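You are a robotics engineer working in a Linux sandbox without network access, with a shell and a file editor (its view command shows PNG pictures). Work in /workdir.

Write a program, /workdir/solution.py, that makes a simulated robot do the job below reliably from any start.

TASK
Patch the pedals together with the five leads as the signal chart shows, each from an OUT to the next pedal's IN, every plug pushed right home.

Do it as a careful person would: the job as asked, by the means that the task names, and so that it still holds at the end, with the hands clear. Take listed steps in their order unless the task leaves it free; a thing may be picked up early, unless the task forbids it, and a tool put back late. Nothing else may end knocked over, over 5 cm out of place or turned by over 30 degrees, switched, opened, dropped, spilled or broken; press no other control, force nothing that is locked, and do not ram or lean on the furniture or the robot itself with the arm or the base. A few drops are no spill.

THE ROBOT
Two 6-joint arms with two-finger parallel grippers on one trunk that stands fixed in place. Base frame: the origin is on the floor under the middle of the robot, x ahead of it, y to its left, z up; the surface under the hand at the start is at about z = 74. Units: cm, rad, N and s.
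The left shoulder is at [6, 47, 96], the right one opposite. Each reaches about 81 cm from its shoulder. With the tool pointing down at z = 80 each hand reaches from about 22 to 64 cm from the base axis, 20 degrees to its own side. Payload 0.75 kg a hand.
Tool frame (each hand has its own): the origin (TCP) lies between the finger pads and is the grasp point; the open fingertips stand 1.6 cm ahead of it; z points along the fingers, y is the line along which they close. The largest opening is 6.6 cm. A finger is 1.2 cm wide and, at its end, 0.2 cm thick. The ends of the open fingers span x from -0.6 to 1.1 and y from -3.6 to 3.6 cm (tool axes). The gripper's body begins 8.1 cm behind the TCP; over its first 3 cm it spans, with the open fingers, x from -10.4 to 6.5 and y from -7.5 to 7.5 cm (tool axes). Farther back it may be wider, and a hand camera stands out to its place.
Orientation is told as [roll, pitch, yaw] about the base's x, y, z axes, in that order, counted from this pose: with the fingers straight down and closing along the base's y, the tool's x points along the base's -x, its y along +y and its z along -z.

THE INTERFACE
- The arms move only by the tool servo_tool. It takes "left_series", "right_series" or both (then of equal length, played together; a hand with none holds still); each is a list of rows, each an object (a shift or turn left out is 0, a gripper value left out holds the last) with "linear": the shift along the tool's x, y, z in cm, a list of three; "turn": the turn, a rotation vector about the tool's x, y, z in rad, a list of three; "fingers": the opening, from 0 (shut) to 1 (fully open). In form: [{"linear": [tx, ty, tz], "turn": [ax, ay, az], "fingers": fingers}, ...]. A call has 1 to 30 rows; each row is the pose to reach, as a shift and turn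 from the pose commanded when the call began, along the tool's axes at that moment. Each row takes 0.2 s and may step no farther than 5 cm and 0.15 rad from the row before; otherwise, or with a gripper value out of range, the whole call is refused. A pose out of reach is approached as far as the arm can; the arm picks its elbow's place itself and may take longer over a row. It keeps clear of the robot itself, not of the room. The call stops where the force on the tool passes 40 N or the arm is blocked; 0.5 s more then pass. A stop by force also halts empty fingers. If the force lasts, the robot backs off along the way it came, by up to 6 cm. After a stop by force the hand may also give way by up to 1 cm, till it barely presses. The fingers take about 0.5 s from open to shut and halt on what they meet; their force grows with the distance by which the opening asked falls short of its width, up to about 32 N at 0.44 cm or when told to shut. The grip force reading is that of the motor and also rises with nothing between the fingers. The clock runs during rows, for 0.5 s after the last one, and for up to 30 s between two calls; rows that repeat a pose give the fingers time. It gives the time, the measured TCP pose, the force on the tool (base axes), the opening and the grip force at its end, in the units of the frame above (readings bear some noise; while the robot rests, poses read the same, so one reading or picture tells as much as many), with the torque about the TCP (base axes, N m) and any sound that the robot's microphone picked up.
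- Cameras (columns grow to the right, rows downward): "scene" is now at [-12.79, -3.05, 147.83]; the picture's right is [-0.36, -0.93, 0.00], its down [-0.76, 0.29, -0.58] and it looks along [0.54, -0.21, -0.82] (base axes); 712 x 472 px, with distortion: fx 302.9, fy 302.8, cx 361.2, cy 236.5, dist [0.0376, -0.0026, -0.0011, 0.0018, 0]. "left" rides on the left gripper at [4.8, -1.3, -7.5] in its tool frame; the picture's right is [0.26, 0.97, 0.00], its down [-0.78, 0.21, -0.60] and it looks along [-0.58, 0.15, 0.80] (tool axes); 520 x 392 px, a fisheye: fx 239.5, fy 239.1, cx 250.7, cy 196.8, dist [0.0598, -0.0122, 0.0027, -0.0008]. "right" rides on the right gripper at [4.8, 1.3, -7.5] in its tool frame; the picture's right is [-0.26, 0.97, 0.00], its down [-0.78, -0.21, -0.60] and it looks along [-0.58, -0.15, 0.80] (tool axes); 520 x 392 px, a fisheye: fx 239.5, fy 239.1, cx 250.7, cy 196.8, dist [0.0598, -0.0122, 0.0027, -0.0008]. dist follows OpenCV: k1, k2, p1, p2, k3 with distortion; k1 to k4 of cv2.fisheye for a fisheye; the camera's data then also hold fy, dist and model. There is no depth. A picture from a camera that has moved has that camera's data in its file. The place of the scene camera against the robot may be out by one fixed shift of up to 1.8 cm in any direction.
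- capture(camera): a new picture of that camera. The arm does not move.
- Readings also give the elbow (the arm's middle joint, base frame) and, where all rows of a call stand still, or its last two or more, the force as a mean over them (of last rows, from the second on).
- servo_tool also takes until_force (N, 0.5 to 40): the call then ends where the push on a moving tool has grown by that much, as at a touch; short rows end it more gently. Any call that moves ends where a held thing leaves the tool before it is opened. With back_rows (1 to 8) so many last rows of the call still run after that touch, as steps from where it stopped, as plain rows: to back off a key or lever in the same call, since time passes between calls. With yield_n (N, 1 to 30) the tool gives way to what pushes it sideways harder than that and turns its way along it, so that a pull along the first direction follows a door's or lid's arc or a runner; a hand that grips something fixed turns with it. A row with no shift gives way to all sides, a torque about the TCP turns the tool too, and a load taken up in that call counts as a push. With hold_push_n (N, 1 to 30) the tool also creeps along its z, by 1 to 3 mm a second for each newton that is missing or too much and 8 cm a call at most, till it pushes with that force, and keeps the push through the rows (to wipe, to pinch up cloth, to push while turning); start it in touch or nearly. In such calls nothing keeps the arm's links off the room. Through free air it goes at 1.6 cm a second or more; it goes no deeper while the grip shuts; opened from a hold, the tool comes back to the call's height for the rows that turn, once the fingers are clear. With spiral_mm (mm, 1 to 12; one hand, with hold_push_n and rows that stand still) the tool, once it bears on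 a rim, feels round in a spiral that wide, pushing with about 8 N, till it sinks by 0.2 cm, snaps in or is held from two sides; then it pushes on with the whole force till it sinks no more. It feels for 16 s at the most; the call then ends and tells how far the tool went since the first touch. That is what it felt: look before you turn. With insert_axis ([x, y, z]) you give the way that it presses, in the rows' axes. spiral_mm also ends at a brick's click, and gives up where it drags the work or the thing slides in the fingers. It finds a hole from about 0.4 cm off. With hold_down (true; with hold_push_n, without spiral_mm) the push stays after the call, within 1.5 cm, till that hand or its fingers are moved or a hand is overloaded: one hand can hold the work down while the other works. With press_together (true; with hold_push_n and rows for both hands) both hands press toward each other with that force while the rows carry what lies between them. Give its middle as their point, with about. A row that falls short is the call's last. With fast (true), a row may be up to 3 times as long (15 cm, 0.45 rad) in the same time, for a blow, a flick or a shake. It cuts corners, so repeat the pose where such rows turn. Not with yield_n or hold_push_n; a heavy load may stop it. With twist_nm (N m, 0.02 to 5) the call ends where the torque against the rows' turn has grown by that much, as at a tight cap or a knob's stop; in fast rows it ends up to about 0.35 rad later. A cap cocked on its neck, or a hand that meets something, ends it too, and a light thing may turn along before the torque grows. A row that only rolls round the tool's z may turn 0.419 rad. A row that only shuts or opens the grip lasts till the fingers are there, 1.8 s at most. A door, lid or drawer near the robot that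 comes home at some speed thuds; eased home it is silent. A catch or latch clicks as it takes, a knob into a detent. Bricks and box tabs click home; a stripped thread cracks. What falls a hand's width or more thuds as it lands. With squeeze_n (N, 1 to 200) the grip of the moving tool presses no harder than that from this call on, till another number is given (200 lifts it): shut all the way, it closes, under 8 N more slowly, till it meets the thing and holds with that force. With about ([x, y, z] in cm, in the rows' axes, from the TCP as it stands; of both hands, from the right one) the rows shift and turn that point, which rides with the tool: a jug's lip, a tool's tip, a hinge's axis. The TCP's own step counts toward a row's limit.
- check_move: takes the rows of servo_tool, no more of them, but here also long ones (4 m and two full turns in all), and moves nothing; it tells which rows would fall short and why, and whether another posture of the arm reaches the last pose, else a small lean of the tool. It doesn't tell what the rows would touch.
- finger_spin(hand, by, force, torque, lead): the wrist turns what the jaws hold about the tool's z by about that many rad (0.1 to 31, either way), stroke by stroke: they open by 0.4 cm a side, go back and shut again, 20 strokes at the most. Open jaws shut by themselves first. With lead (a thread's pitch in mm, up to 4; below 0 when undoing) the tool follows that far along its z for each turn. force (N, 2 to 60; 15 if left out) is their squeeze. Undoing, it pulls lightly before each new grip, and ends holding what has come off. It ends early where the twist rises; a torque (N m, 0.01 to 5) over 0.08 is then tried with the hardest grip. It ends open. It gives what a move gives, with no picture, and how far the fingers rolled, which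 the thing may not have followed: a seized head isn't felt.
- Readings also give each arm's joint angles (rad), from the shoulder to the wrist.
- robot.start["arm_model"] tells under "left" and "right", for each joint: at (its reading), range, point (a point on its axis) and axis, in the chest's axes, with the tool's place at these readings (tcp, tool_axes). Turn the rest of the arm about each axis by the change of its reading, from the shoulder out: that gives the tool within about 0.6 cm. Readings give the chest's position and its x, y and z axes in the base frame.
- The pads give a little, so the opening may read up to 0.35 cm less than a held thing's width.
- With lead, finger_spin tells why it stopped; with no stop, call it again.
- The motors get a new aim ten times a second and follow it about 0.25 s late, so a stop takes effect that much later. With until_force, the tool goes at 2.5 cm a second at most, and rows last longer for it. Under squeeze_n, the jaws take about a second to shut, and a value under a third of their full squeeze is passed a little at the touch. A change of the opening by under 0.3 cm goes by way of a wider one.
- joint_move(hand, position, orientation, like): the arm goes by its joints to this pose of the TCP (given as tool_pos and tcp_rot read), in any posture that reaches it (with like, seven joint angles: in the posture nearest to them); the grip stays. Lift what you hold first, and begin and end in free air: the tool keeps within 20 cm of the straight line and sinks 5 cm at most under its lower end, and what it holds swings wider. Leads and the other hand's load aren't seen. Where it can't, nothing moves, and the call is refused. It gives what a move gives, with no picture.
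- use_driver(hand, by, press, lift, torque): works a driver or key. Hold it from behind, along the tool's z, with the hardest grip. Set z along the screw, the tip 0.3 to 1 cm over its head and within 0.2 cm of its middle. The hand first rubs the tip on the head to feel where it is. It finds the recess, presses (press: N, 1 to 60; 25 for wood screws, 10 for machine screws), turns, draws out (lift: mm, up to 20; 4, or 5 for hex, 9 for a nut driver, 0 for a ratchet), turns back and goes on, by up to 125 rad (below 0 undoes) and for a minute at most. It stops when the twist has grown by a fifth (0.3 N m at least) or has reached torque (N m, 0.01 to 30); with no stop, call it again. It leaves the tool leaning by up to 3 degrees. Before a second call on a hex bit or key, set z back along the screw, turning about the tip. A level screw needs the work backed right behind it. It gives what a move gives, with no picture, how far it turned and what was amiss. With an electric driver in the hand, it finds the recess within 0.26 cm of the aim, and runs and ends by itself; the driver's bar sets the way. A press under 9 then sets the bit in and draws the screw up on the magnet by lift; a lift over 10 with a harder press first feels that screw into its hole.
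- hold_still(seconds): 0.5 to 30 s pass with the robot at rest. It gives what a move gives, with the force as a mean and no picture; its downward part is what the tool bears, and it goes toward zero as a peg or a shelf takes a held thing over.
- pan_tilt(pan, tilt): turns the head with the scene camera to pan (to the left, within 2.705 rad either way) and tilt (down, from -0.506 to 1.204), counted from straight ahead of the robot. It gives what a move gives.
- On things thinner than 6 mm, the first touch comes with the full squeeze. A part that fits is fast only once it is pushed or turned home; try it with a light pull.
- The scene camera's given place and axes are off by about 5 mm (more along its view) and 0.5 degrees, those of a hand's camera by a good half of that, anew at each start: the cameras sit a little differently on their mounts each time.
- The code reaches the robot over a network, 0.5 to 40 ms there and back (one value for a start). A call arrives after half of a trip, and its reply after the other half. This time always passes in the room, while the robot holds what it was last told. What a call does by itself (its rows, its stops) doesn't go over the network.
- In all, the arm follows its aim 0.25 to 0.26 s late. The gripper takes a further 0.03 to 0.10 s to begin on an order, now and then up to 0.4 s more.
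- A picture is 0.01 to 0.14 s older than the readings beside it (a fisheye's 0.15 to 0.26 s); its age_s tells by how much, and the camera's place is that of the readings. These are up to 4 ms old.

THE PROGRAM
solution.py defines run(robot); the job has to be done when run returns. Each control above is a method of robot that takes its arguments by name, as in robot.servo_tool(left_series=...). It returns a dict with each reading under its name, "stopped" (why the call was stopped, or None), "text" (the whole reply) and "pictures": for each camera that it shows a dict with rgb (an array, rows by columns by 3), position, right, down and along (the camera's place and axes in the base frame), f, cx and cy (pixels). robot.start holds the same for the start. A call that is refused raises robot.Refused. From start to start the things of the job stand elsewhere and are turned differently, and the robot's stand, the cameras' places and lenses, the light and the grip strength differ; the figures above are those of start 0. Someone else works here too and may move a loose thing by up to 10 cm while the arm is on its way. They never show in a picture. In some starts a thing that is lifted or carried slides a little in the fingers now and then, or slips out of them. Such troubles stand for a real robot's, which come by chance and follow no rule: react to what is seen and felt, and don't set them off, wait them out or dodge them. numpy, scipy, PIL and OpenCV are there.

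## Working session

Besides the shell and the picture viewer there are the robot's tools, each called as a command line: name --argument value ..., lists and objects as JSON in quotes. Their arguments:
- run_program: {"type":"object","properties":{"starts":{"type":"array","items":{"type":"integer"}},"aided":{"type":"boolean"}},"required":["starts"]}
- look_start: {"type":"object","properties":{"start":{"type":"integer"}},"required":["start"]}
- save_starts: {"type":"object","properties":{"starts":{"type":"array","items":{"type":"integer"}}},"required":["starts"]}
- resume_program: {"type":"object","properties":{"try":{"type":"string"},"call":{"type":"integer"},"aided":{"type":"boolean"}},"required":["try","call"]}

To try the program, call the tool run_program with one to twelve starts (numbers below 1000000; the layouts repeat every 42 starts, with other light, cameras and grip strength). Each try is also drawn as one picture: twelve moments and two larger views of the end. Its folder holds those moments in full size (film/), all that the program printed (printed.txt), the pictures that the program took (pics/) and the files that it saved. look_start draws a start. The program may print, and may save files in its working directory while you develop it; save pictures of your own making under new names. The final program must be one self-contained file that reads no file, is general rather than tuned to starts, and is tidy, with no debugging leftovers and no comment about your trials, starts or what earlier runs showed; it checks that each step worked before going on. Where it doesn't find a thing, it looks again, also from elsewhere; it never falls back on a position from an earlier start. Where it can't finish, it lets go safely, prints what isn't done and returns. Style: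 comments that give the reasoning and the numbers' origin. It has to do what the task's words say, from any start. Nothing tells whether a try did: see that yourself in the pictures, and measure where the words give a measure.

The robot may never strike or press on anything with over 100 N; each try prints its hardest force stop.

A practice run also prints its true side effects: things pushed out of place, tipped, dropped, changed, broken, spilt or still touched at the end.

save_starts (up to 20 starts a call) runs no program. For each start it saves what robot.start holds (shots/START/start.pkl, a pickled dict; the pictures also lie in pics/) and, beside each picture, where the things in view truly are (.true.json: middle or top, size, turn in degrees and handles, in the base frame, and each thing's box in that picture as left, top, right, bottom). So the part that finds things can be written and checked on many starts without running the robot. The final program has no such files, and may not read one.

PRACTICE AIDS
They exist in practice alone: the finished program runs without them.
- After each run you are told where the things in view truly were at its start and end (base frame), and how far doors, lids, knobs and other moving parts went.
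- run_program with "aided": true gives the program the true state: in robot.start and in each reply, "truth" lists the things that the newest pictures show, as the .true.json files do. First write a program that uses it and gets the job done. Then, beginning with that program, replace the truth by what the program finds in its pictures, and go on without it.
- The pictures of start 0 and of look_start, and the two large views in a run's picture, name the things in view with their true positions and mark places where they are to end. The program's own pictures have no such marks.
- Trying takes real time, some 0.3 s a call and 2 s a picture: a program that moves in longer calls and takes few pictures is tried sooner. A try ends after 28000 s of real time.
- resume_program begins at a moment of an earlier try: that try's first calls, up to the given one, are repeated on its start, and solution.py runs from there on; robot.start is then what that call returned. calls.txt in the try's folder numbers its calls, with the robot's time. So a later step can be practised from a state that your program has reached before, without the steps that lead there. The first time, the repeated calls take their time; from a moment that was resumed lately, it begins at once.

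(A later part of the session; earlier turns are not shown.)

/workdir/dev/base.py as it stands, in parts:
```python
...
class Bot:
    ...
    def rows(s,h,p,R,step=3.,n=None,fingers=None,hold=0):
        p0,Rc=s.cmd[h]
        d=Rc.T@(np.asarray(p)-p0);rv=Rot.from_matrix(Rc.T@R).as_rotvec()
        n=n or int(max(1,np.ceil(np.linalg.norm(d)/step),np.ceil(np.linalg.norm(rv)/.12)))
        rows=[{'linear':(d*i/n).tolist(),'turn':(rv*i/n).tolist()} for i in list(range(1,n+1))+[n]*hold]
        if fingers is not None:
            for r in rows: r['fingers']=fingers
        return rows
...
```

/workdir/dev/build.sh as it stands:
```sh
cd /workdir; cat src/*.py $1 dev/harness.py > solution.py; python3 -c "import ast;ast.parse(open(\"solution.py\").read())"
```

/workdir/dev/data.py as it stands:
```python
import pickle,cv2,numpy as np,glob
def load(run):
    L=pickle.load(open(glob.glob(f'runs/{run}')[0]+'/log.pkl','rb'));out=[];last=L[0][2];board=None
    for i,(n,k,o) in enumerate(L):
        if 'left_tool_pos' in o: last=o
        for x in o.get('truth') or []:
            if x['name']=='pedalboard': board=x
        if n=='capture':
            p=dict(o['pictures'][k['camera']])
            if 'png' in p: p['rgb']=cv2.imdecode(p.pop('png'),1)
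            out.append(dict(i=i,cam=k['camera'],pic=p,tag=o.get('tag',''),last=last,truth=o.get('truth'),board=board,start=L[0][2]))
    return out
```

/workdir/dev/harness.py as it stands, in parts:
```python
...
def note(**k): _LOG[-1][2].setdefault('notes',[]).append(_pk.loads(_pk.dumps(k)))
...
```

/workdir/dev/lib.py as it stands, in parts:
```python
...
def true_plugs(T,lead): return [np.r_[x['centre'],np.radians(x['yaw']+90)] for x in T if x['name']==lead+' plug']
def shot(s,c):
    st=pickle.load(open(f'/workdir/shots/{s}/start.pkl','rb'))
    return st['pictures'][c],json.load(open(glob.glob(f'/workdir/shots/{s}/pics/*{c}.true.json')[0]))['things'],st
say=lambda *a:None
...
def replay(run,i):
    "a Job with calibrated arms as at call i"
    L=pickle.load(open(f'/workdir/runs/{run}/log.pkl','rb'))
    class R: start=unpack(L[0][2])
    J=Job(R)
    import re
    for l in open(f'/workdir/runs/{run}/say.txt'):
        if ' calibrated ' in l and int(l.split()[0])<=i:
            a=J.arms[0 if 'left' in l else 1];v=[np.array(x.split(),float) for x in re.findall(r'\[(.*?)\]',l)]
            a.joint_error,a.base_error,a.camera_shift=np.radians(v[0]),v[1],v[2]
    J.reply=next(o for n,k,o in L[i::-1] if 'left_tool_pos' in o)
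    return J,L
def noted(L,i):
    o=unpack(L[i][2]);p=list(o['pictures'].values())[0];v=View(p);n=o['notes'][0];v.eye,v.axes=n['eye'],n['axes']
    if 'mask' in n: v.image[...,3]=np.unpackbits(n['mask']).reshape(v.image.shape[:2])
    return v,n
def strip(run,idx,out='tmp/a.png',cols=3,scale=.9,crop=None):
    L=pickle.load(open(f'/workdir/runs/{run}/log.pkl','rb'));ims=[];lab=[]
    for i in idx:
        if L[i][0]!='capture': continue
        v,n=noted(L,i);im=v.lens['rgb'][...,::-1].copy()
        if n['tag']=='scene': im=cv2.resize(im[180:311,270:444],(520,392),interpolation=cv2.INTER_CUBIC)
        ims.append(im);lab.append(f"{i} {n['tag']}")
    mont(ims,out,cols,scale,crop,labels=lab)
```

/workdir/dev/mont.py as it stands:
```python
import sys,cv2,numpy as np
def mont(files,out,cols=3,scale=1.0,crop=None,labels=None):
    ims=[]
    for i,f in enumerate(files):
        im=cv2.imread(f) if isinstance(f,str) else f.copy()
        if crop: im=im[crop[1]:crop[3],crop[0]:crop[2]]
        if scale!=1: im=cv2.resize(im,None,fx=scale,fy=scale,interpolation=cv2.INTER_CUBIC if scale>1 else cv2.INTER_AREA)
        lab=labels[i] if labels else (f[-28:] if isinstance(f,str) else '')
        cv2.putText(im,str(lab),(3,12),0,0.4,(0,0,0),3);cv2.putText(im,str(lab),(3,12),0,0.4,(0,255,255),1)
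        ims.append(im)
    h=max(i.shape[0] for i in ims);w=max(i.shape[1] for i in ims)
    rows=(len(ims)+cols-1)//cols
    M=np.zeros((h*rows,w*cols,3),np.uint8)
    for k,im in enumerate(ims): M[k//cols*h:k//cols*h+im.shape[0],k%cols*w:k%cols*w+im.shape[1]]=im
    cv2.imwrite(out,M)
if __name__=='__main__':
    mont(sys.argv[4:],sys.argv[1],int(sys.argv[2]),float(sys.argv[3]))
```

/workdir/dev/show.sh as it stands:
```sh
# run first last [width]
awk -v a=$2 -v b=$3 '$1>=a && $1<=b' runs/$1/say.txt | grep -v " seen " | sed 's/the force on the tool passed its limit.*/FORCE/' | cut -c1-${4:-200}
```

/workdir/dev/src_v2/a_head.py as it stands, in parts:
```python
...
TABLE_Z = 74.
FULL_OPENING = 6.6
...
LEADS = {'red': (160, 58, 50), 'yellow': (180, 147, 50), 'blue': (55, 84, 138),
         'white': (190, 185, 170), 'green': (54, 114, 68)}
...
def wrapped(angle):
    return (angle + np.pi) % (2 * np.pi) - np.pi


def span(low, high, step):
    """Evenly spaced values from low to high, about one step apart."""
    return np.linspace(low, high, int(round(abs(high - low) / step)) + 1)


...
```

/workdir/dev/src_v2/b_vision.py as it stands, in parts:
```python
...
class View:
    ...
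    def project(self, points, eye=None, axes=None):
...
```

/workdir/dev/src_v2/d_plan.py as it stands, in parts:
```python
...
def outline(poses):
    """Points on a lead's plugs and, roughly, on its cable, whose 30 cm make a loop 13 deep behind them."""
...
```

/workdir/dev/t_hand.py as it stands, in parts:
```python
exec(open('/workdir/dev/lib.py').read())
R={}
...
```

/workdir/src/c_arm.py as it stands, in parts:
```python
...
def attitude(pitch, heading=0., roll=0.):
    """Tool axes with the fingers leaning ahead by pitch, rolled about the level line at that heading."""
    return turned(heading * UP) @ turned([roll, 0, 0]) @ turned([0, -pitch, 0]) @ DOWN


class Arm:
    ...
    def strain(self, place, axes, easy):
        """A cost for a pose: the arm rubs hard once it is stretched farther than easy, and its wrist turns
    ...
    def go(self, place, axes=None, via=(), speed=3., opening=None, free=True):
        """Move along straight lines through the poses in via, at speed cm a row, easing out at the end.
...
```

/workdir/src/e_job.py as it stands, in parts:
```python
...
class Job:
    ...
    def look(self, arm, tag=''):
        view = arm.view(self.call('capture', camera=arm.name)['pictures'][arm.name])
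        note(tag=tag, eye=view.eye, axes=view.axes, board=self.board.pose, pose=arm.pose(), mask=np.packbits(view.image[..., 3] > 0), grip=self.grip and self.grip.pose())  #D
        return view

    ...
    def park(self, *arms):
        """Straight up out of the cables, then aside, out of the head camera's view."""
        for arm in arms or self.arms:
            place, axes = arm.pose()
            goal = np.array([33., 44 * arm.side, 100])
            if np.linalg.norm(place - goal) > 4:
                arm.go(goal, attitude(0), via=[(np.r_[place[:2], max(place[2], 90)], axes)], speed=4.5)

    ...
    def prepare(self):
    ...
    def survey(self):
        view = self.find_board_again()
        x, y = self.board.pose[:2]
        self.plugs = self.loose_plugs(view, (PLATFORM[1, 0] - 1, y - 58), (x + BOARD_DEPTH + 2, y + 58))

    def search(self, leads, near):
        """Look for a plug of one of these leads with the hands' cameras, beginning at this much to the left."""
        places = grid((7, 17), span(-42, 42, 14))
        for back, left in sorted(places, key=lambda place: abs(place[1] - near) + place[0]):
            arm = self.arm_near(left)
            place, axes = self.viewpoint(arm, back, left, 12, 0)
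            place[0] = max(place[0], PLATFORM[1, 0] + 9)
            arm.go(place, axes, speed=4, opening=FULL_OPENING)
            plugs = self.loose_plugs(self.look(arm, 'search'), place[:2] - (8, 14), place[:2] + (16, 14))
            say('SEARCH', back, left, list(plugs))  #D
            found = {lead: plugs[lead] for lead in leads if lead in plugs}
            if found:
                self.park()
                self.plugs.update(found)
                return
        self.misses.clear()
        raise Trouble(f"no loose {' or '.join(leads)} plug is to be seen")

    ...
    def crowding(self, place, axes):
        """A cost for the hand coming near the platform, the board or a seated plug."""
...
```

```bash
cd /workdir && cat > dev/scenes2.py <<'E'
# rows of scene pictures: python3 dev/scenes2.py first run run ...
exec(open('/workdir/dev/lib.py').read())
a=int(sys.argv[1]);rows=[]
for run in sys.argv[2:]:
    L=pickle.load(open(f'/workdir/runs/{run}/log.pkl','rb'));ims=[];lab=[]
    for i,(n,k,o) in enumerate(L):
        if n=='capture' and k['camera']=='scene' and i>=a:
            v,_=noted(L,i)
            if not ims: yc=np.mean([x['centre'][1] for x in o['truth'] if x['name'] in (('red plug','yellow plug') if run[-2:] in('75',) else ('white plug','green plug') if run[-2:]=='48' else ('blue plug','white plug'))])
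            x,y=np.meshgrid(span(54,16,.17),span(yc+15,yc-27,.17),indexing='ij')
            px=v.project(np.dstack([x,y,np.full(x.shape,75.5)])).astype(np.float32)
            im=cv2.remap(v.lens['rgb'][...,::-1].copy(),px,None,cv2.INTER_CUBIC)
            im=np.clip(im*(100/np.median(im[...,2])),0,255).astype(np.uint8);cv2.putText(im,f'{run[9:]} {i}',(3,12),0,.4,(0,255,255),1);ims.append(im)
    ims=(ims[:1]+ims[-6:-3]+ims[-3:-2]+ims[-1:]+[0*ims[0]]*6)[:6];rows.append(np.hstack(ims))
cv2.imwrite('tmp/a.png',np.vstack(rows))
E
python3 dev/scenes2.py 28 018_start{44,59,67,82,62,81}; cp tmp/a.png tmp/b.png; python3 dev/scenes2.py 28 018_start{43,49,75,48}; grep -h "REP" runs/018_start{81,43,75}/say.txt; grep -h "REP gaps" runs/018*/say.txt; sh dev/show.sh 018_start48 28 60 170
```

```text
28 REP gaps [(-0.9, 'blue', 'white'), (4.7, 'blue', 'yellow'), (8.5, 'white', 'green'), (11.2, 'red', 'yellow')]
45 REP start w 39.7 -5.9 74.6 h-10 t89 | w 39.0 -11.0 74.8 h-9 t91 | b 41.3 5.4 74.6 h27 t90 | b 43.7 0.8 74.6 h28 t90 |
47 REP up90 w 40.1 -5.1 74.7 h10 t85 | w 39.0 -11.1 89.9 h-10 t90 | b 41.2 5.3 74.6 h32 t90 | b 43.7 0.8 74.6 h30 t90 |
49 REP up100 w 38.6 -5.4 75.4 h138 t68 | w 39.0 -10.9 100.0 h-10 t91 | b 41.9 4.2 74.8 h27 t82 | b 44.4 0.6 74.7 h47 t90 |
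51 REP up107 w 37.1 -6.1 76.9 h138 t35 | w 39.0 -10.8 106.9 h-9 t91 | b 42.0 3.5 75.4 h-37 t70 | b 44.6 0.4 74.6 h38 t90 |
53 REP aside w 31.6 -15.2 77.0 h135 t32 | w 36.2 -22.9 107.0 h0 t90 | b 36.6 -5.6 75.4 h-48 t69 | b 37.8 -6.0 74.6 h244 t90 |
55 REP down w 32.2 -15.6 74.8 h38 t82 | w 36.1 -22.9 85.3 h1 t91 | b 36.4 -5.2 74.7 h-30 t83 | b 37.8 -6.0 74.6 h64 t90 |
59 REP end w 32.2 -15.6 74.8 h38 t82 | w 40.4 -30.6 74.7 h0 t85 | b 36.4 -5.2 74.7 h-30 t83 | b 37.8 -6.0 74.6 h64 t90 |
28 REP gaps [(-1.7, 'blue', 'white'), (6.1, 'white', 'green'), (6.3, 'red', 'yellow'), (7.5, 'blue', 'yellow')]
46 REP start w 31.9 0.9 74.6 h-9 t89 | w 31.0 -4.3 74.7 h-11 t90 | b 31.7 10.6 74.6 h26 t90 | b 33.9 5.9 74.6 h26 t90 |
48 REP up90 w 34.9 3.4 74.7 h56 t86 | w 31.0 -4.2 90.0 h-11 t90 | b 31.6 10.9 74.7 h26 t90 | b 33.8 6.3 74.7 h29 t90 |
50 REP up100 w 35.1 4.0 75.7 h131 t63 | w 31.2 -4.2 99.8 h-11 t90 | b 31.0 10.4 74.8 h65 t82 | b 34.1 6.3 75.4 h79 t69 |
52 REP up107 w 30.3 1.1 77.0 h145 t34 | w 31.1 -4.0 106.8 h-11 t90 | b 28.0 4.3 75.8 h111 t61 | b 29.2 3.3 76.7 h110 t42 |
54 REP aside w 29.3 -8.0 77.0 h166 t32 | w 35.6 -16.1 107.0 h-3 t90 | b 26.8 -5.4 75.6 h137 t66 | b 28.0 -4.9 76.2 h140 t54 |
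56 REP down w 28.2 -8.9 74.8 h57 t82 | w 35.3 -16.5 85.0 h-3 t89 | b 25.4 -5.5 74.7 h258 t90 | b 27.5 -5.2 74.6 h246 t90 |
60 REP end w 27.9 -8.7 74.7 h44 t82 | w 39.9 -23.5 74.7 h4 t87 | b 24.5 -5.4 74.8 h265 t92 | b 27.2 -5.1 74.7 h247 t90 |
28 REP gaps [(-1.3, 'yellow', 'red'), (4.0, 'blue', 'white'), (4.5, 'yellow', 'blue'), (11.9, 'white', 'green')]
45 REP start y 31.3 9.7 74.6 h-20 t89 | y 29.4 4.8 74.7 h-20 t90 | r 31.7 21.9 74.6 h26 t90 | r 34.1 17.1 74.6 h27 t90 |
47 REP up90 y 35.9 12.6 74.7 h87 t88 | y 29.4 4.9 89.9 h-20 t90 | r 31.7 21.9 74.6 h40 t90 | r 34.8 18.2 74.6 h43 t90 |
49 REP up100 y 30.7 12.2 75.4 h137 t69 | y 29.4 4.8 99.9 h-20 t91 | r 32.6 21.1 74.7 h15 t82 | r 35.5 17.5 74.7 h43 t90 |
51 REP up107 y 28.1 11.1 77.0 h132 t34 | y 29.2 4.5 106.7 h-20 t90 | r 32.6 20.3 75.5 h-47 t68 | r 35.6 17.4 74.6 h30 t90 |
53 REP aside y 27.2 -1.2 77.4 h132 t20 | y 35.6 -7.2 107.0 h1 t90 | r 32.5 16.7 74.7 h263 t87 | r 35.5 15.3 74.6 h235 t90 |
55 REP down y 29.2 2.1 74.9 h61 t80 | y 36.0 -7.1 85.0 h0 t90 | r 32.4 16.7 74.7 h264 t87 | r 35.5 15.3 74.6 h235 t90 |
59 REP end y 28.8 2.3 74.9 h67 t79 | y 39.7 -16.8 74.7 h-2 t89 | r 32.4 16.7 74.7 h264 t87 | r 35.5 15.3 74.6 h235 t90 |
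28 REP gaps [(-1.7, 'blue', 'white'), (6.1, 'white', 'green'), (6.3, 'red', 'yellow'), (7.5, 'blue', 'yellow')]
33 REP gaps [(-0.7, 'blue', 'white'), (4.6, 'yellow', 'red'), (6.9, 'blue', 'yellow'), (11.4, 'yellow', 'white')]
33 REP gaps [(-0.9, 'white', 'green'), (4.6, 'white', 'blue'), (6.0, 'yellow', 'blue'), (8.3, 'yellow', 'red')]
28 REP gaps [(-1.0, 'blue', 'white'), (4.0, 'yellow', 'red'), (5.0, 'blue', 'yellow'), (10.0, 'green', 'white')]
28 REP gaps [(-0.9, 'blue', 'white'), (4.9, 'blue', 'yellow'), (8.4, 'white', 'yellow'), (12.0, 'green', 'white')]
33 REP gaps [(-0.2, 'red', 'white'), (-0.1, 'white', 'yellow'), (0.3, 'blue', 'white'), (6.7, 'red', 'yellow')]
28 REP gaps [(-2.5, 'blue', 'white'), (-0.6, 'red', 'yellow'), (6.8, 'blue', 'yellow'), (9.2, 'green', 'white')]
28 REP gaps [(-1.3, 'yellow', 'red'), (4.0, 'blue', 'white'), (4.5, 'yellow', 'blue'), (11.9, 'white', 'green')]
28 REP gaps [(-0.9, 'blue', 'white'), (4.7, 'blue', 'yellow'), (8.5, 'white', 'green'), (11.2, 'red', 'yellow')]
28 REP gaps [(-2.7, 'white', 'blue'), (3.7, 'red', 'yellow'), (12.5, 'blue', 'yellow'), (12.9, 'white', 'green')]
29 right to [40.9  2.4 83.1] err [-0.11  0.06 -0.05] rot [ 0.1 -0.2  0.2] dq [ 2. -2.  6. -3. -7.  2.] way [-1  1  1  1 -1 -1] c [ -0. -14.  -1.  -7.  -3.  11.] w [ 2. 21
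31 right to [ 33. -44. 100.] err [ 0.28 -0.02  0.18] rot [ 0.5 -0.5 -0.2] dq [-8.  1. -7.  8. -4. -7.] way [-1 -1 -1 -1  1 -1] c [  9. -12.  -1.  -7.  -2.  19.] w [ 1. 20
31 calibrated right [-1.06  0.2   0.36  3.82 -0.72  4.55] [0.97 0.6  0.5 ] [-0.2   0.17  0.21] 0.3404226021361616
32 board 0.95 [0. 0. 0. 0.] [(54.3, 11.7, 78.5, -1.0, 0)]
33 board 0.95 [0. 0. 0. 0.] [(54.3, 11.7, 78.5, -1.0, 0)]
33 REP gaps [(-0.9, 'white', 'green'), (4.6, 'white', 'blue'), (6.0, 'yellow', 'blue'), (8.3, 'yellow', 'red')]
33 choose [(0.0, 'right', array([18.,  0.]))]
34 right to [ 30.6 -11.1  83.3] err [-0.11  0.24  0.48] rot [ 0.3 -0.4 -0.5] dq [ 6. -7. -7. -1. 11. 13.] way [ 1  1  1 -1 -1  1] c [  2. -10.   2.  -2.  -8.   7.] w [ 1.
35   hover [ 32.75 -12.4   74.65  -0.49] 0.84
37 right to [ 31.5 -11.7  77.5] err [-0.22  0.17  0.04] rot [ 0.2 -0.2  0.4] dq [ 7. -3.  4. -5. -6.  6.] way [-1  1  1 -1 -1  1] c [-0. -8. -1.  1. -5.  3.] w [ 4. 21.  
39   low [ 32.85 -12.45  74.65  -0.49] 0.83 grip -1.5 2.5 0.0
40 right to [ 31.6 -11.8  77.3] err [ 0.02 -0.14 -0.03] rot [-0.2  0.2  0.2] dq [-3. -1.  3.  3. -0. -9.] way [-1  1 -1  0  0 -1] c [ 1. -8. -1.  1. -5.  8.] w [ 3. 21.  
41 right to [ 31.6 -11.8  76.8] err [-0.14 -0.05 -0.04] rot [ 0.   0.2 -0.1] dq [ 0. -1.  3.  5. -1. -2.] way [ 1  1 -1 -1 -1  1] c [ 1. -8. -1.  1. -5.  8.] w [ 3. 21.  
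42 right to [ 31.6 -11.8  76.6] err [-0.12 -0.05 -0.03] rot [ 0.   0.2 -0.1] dq [ 0. -1.  3.  6. -1. -2.] way [ 0  1 -1 -1 -1  1] c [ 1. -8. -1.  1. -5.  8.] w [ 3. 21.  
43 right to [ 31.6 -11.8  76.3] err [-0.11 -0.05 -0.11] rot [ 0.   0.2 -0. ] dq [ 0.  1.  3.  4. -3. -2.] way [ 0  1 -1 -1 -1  1] c [ 1. -8. -1.  1. -5.  8.] w [ 3. 21.  
44 right to [ 31.6 -11.8  76. ] err [-0.08  0.06  0.02] rot [0.2 0.  0. ] dq [ 2. -2.  2.  1. -3.  1.] way [ 0  1 -1 -1 -1  1] c [ 1. -8. -1.  1. -5.  8.] w [ 3. 21.  6. 
45 right to [ 31.6 -11.8  75.7] err [-0.07  0.08  0.27] rot [0.2 0.1 0.1] dq [ 1. -7.  1.  6.  3. -6.] way [-1  1 -1 -1 -1  1] c [ 1. -8. -1.  1. -5.  8.] w [ 3. 21.  6. 
46 right to [ 31.6 -11.8  75.4] err [-0.05  0.08  0.57] rot [ 0.2 -0.1  0.1] dq [  2. -15.   3.   5.   7.  -7.] way [-1  1 -1 -1 -1  1] c [ 1. -8. -1.  1. -5.  8.] w [ 3.
47   touch 0.17 usual 0.40
49   held 1.13 [ 0.1  -0.07  0.   -0.    0.  ] 0.79 nod -0.02 [(34.3, -8.5, 74.6, -28.0, 89), (31.8, -13.3, 74.7, -29.0, 90)]
50 REP start g 34.3 -8.5 74.6 h-28 t89 | g 31.8 -13.3 74.7 h-29 t90 | w 36.8 5.1 74.6 h26 t90 | w 39.1 0.4 74.6 h26 t90 |
51      | heard: thud | stopped in row 11 (right hand): the held thing left the tool; the commanded pose is now the measured one
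51 Traceback (most recent call last):
```

View /workdir/tmp/b.png

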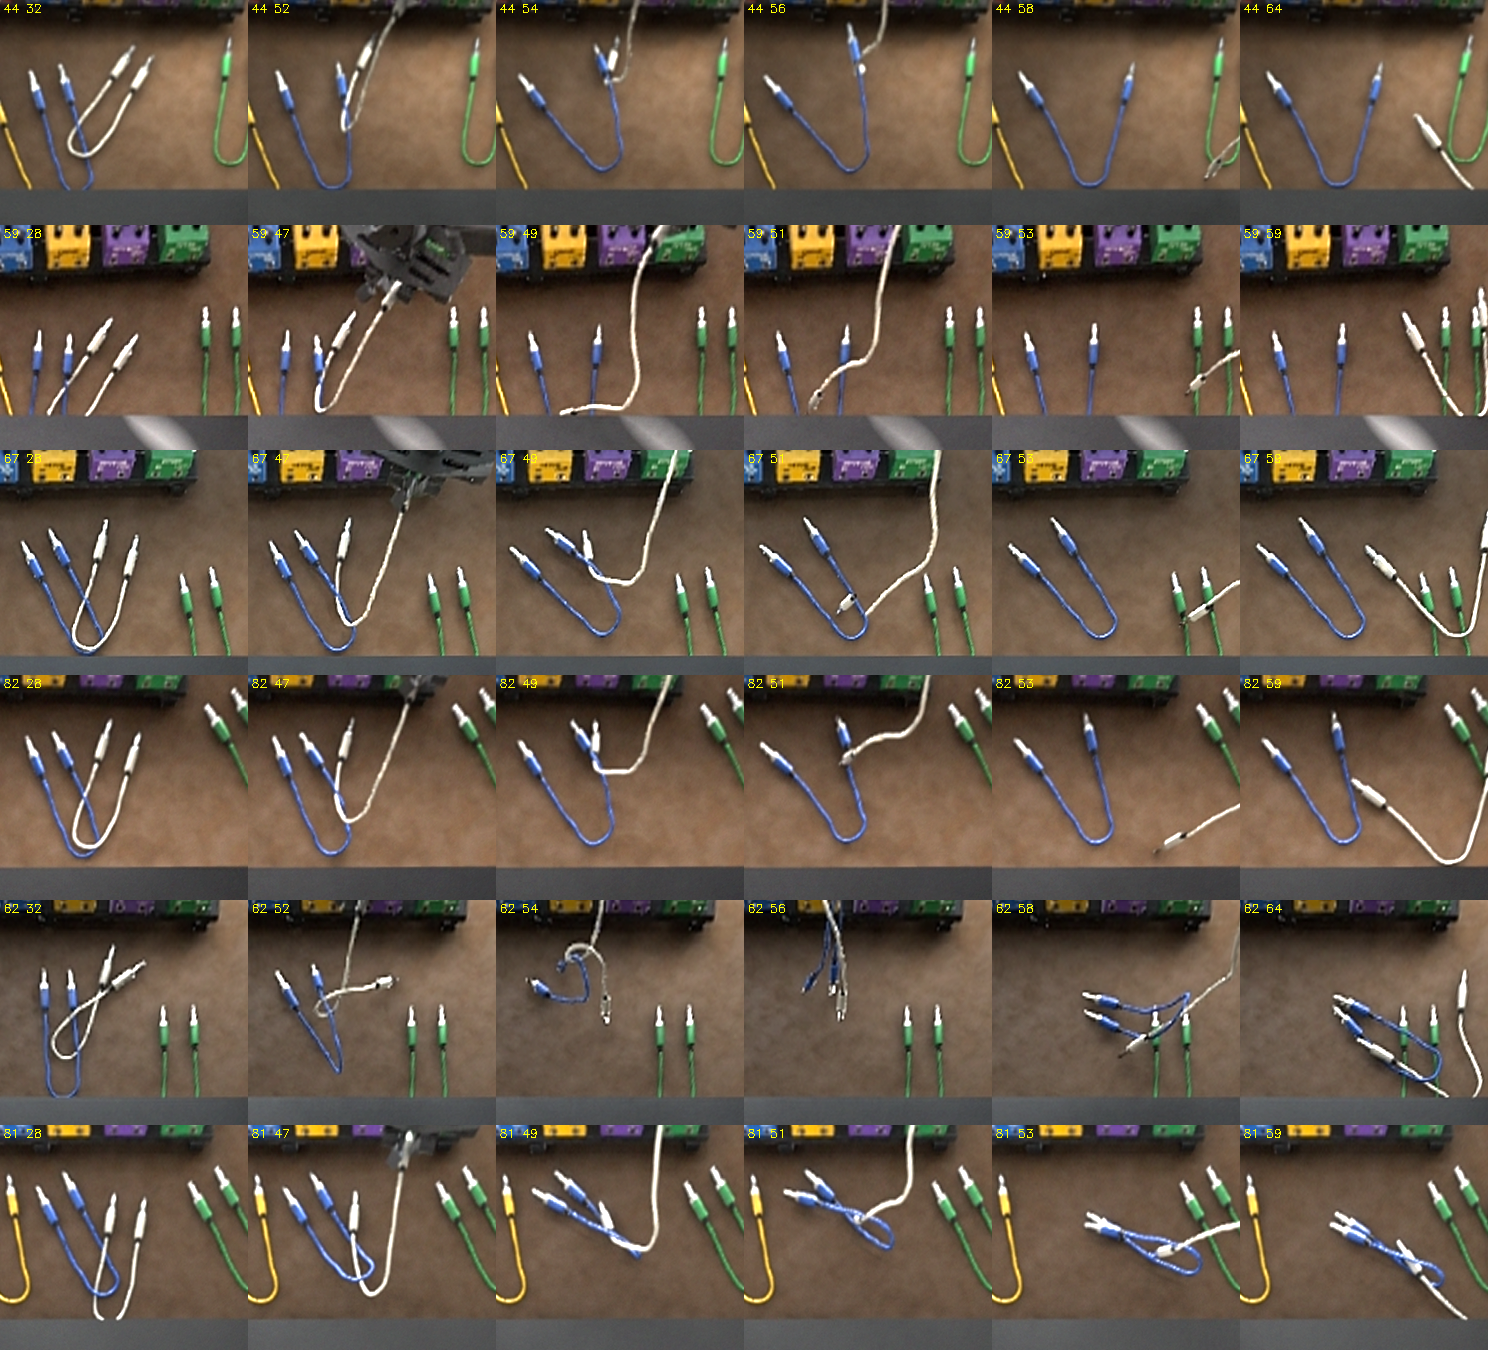

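View /workdir/tmp/a.png

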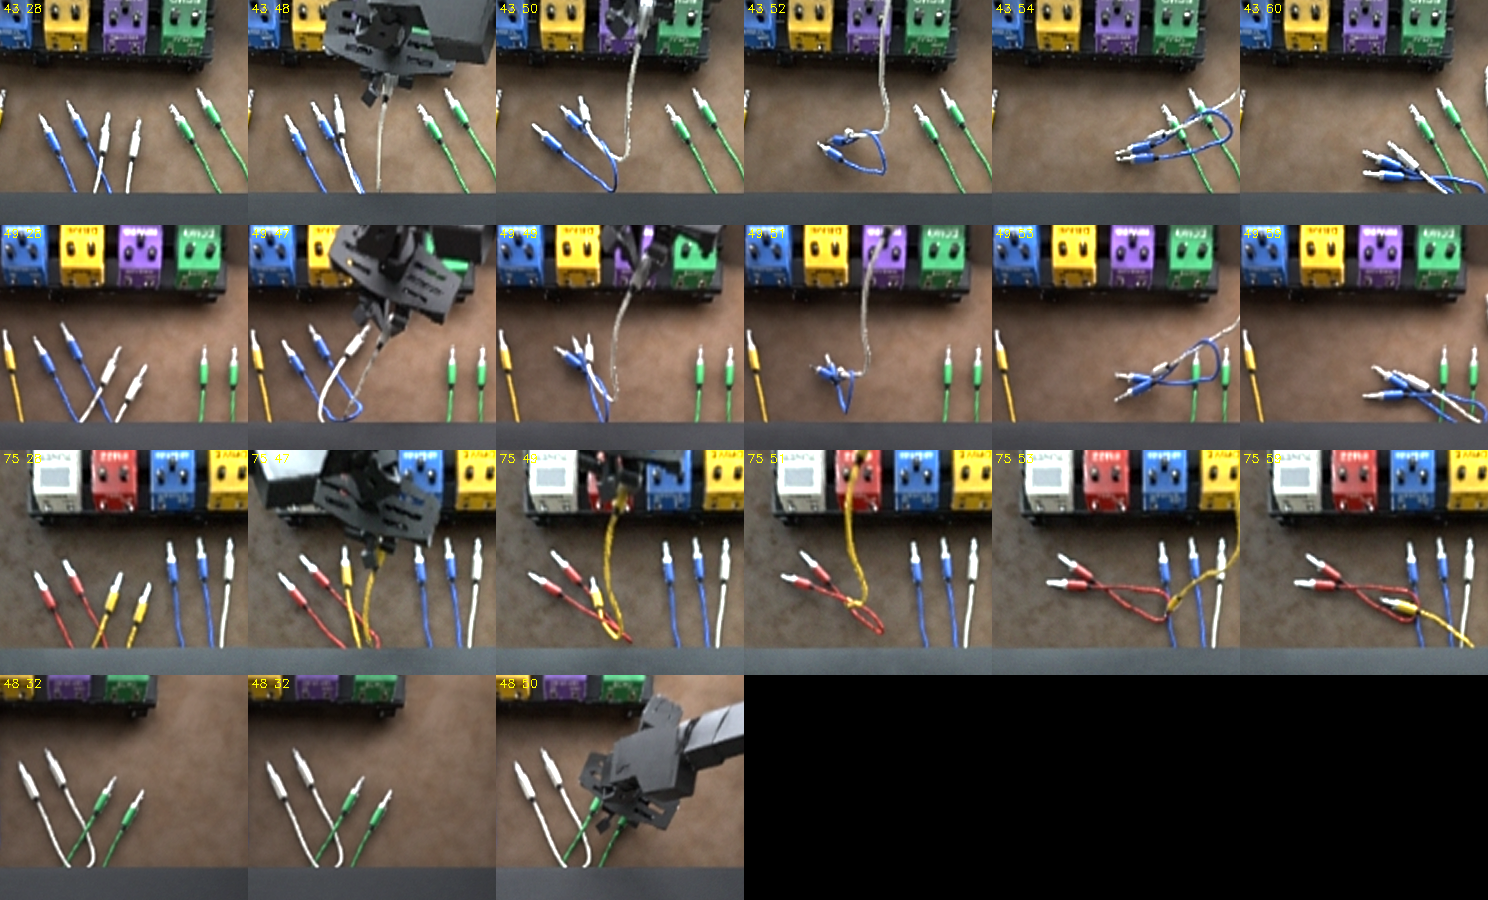

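```bash
cd /workdir && python3 - <<'E'
def sub(f,a,b):
    s=open(f).read();assert s.count(a)==1,(f,a,s.count(a));open(f,'w').write(s.replace(a,b))
f='src/e_job.py'
sub(f,"""    def search(self, leads, near):""","""    def look_at(self, spot, tag):
        \"\"\"A picture of a spot of the table from 22 cm, clear of the fingers and if possible from in front.\"\"\"
        choices = []
        for arm, pitch, roll in itertools.product(self.arms, span(-.45, .15, .2), (0, .2, .4)):
            axes = attitude(pitch, 0, -arm.side * roll)
            place = np.r_[spot, TABLE_Z] - axes @ (arm.mount[0] + (-4, 0, 21.6))
            cost = arm.strain(place, axes, 54) + self.crowding(place, axes) + 4 * (pitch + .45) ** 2 + 6 * roll ** 2
            choices.append((cost, arm, place, axes))
        _, arm, place, axes = min(choices, key=lambda choice: choice[0])
        self.park(*(other for other in self.arms if other is not arm))
        arm.go(place, axes, speed=4, opening=FULL_OPENING)
        return self.look(arm, tag)

    def search(self, leads, near):""")
E
cat > dev/e3.py <<'E'
def run(robot):
    J=Job(robot);J.prepare();J.survey();P=J.plugs
    for a,b in itertools.combinations(P,2):
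        A,B=outline(P[a]),outline(P[b]);D=np.linalg.norm(A[:,None]-B,axis=-1)
        if D.min()<2.5:
            near=np.vstack([A[D.min(1)<2.5],B[D.min(0)<2.5]]);spot=(near.min(0)+near.max(0))/2
            say('REP',a,b,round(D.min(),1),spot)
            J.look_at(spot,'cross %s %s'%(a,b));note(plugs=P,spot=spot)
    J.park()
E
sh dev/build.sh dev/e3.py
python3 - <<'E'
exec(open('/workdir/dev/lib.py').read())
for s in range(42):
    _,T,_=shot(s,'scene');P={l:true_plugs(T,l) for l in LEADS}
    for v in P.values():
        for p in v: p[3]=wrapped(2*p[3])/2
    G=[(round(float(np.linalg.norm(outline(P[a])[:,None]-outline(P[b]),axis=-1).min()),1),a[0]+b[0]) for a,b in itertools.combinations(P,2) if P[a] and P[b]]
    print(s,[g for g in G if g[0]<2.5],end='; ')
E
```

```text
0 [(1.2, 'ry')]; 1 [(0.2, 'bw')]; 2 [(0.2, 'bw')]; 3 [(2.0, 'wg')]; 4 [(0.1, 'bw')]; 5 []; 6 [(0.3, 'wg')]; 7 [(0.2, 'bw')]; 8 []; 9 []; 10 []; 11 [(0.2, 'bw')]; 12 [(0.4, 'yb')]; 13 [(2.4, 'yb'), (1.4, 'wg')]; 14 []; 15 []; 16 [(0.1, 'wg')]; 17 [(0.2, 'bw')]; 18 []; 19 []; 20 [(0.2, 'bw')]; 21 []; 22 []; 23 [(1.6, 'bw')]; 24 []; 25 [(0.2, 'ry'), (0.1, 'bw')]; 26 []; 27 []; 28 [(1.3, 'wg')]; 29 []; 30 []; 31 [(1.0, 'yb'), (0.5, 'bw')]; 32 []; 33 [(0.2, 'ry')]; 34 []; 35 []; 36 [(0.5, 'ry')]; 37 []; 38 []; 39 [(0.1, 'bw')]; 40 [(0.1, 'bw')]; 41 []; 
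```

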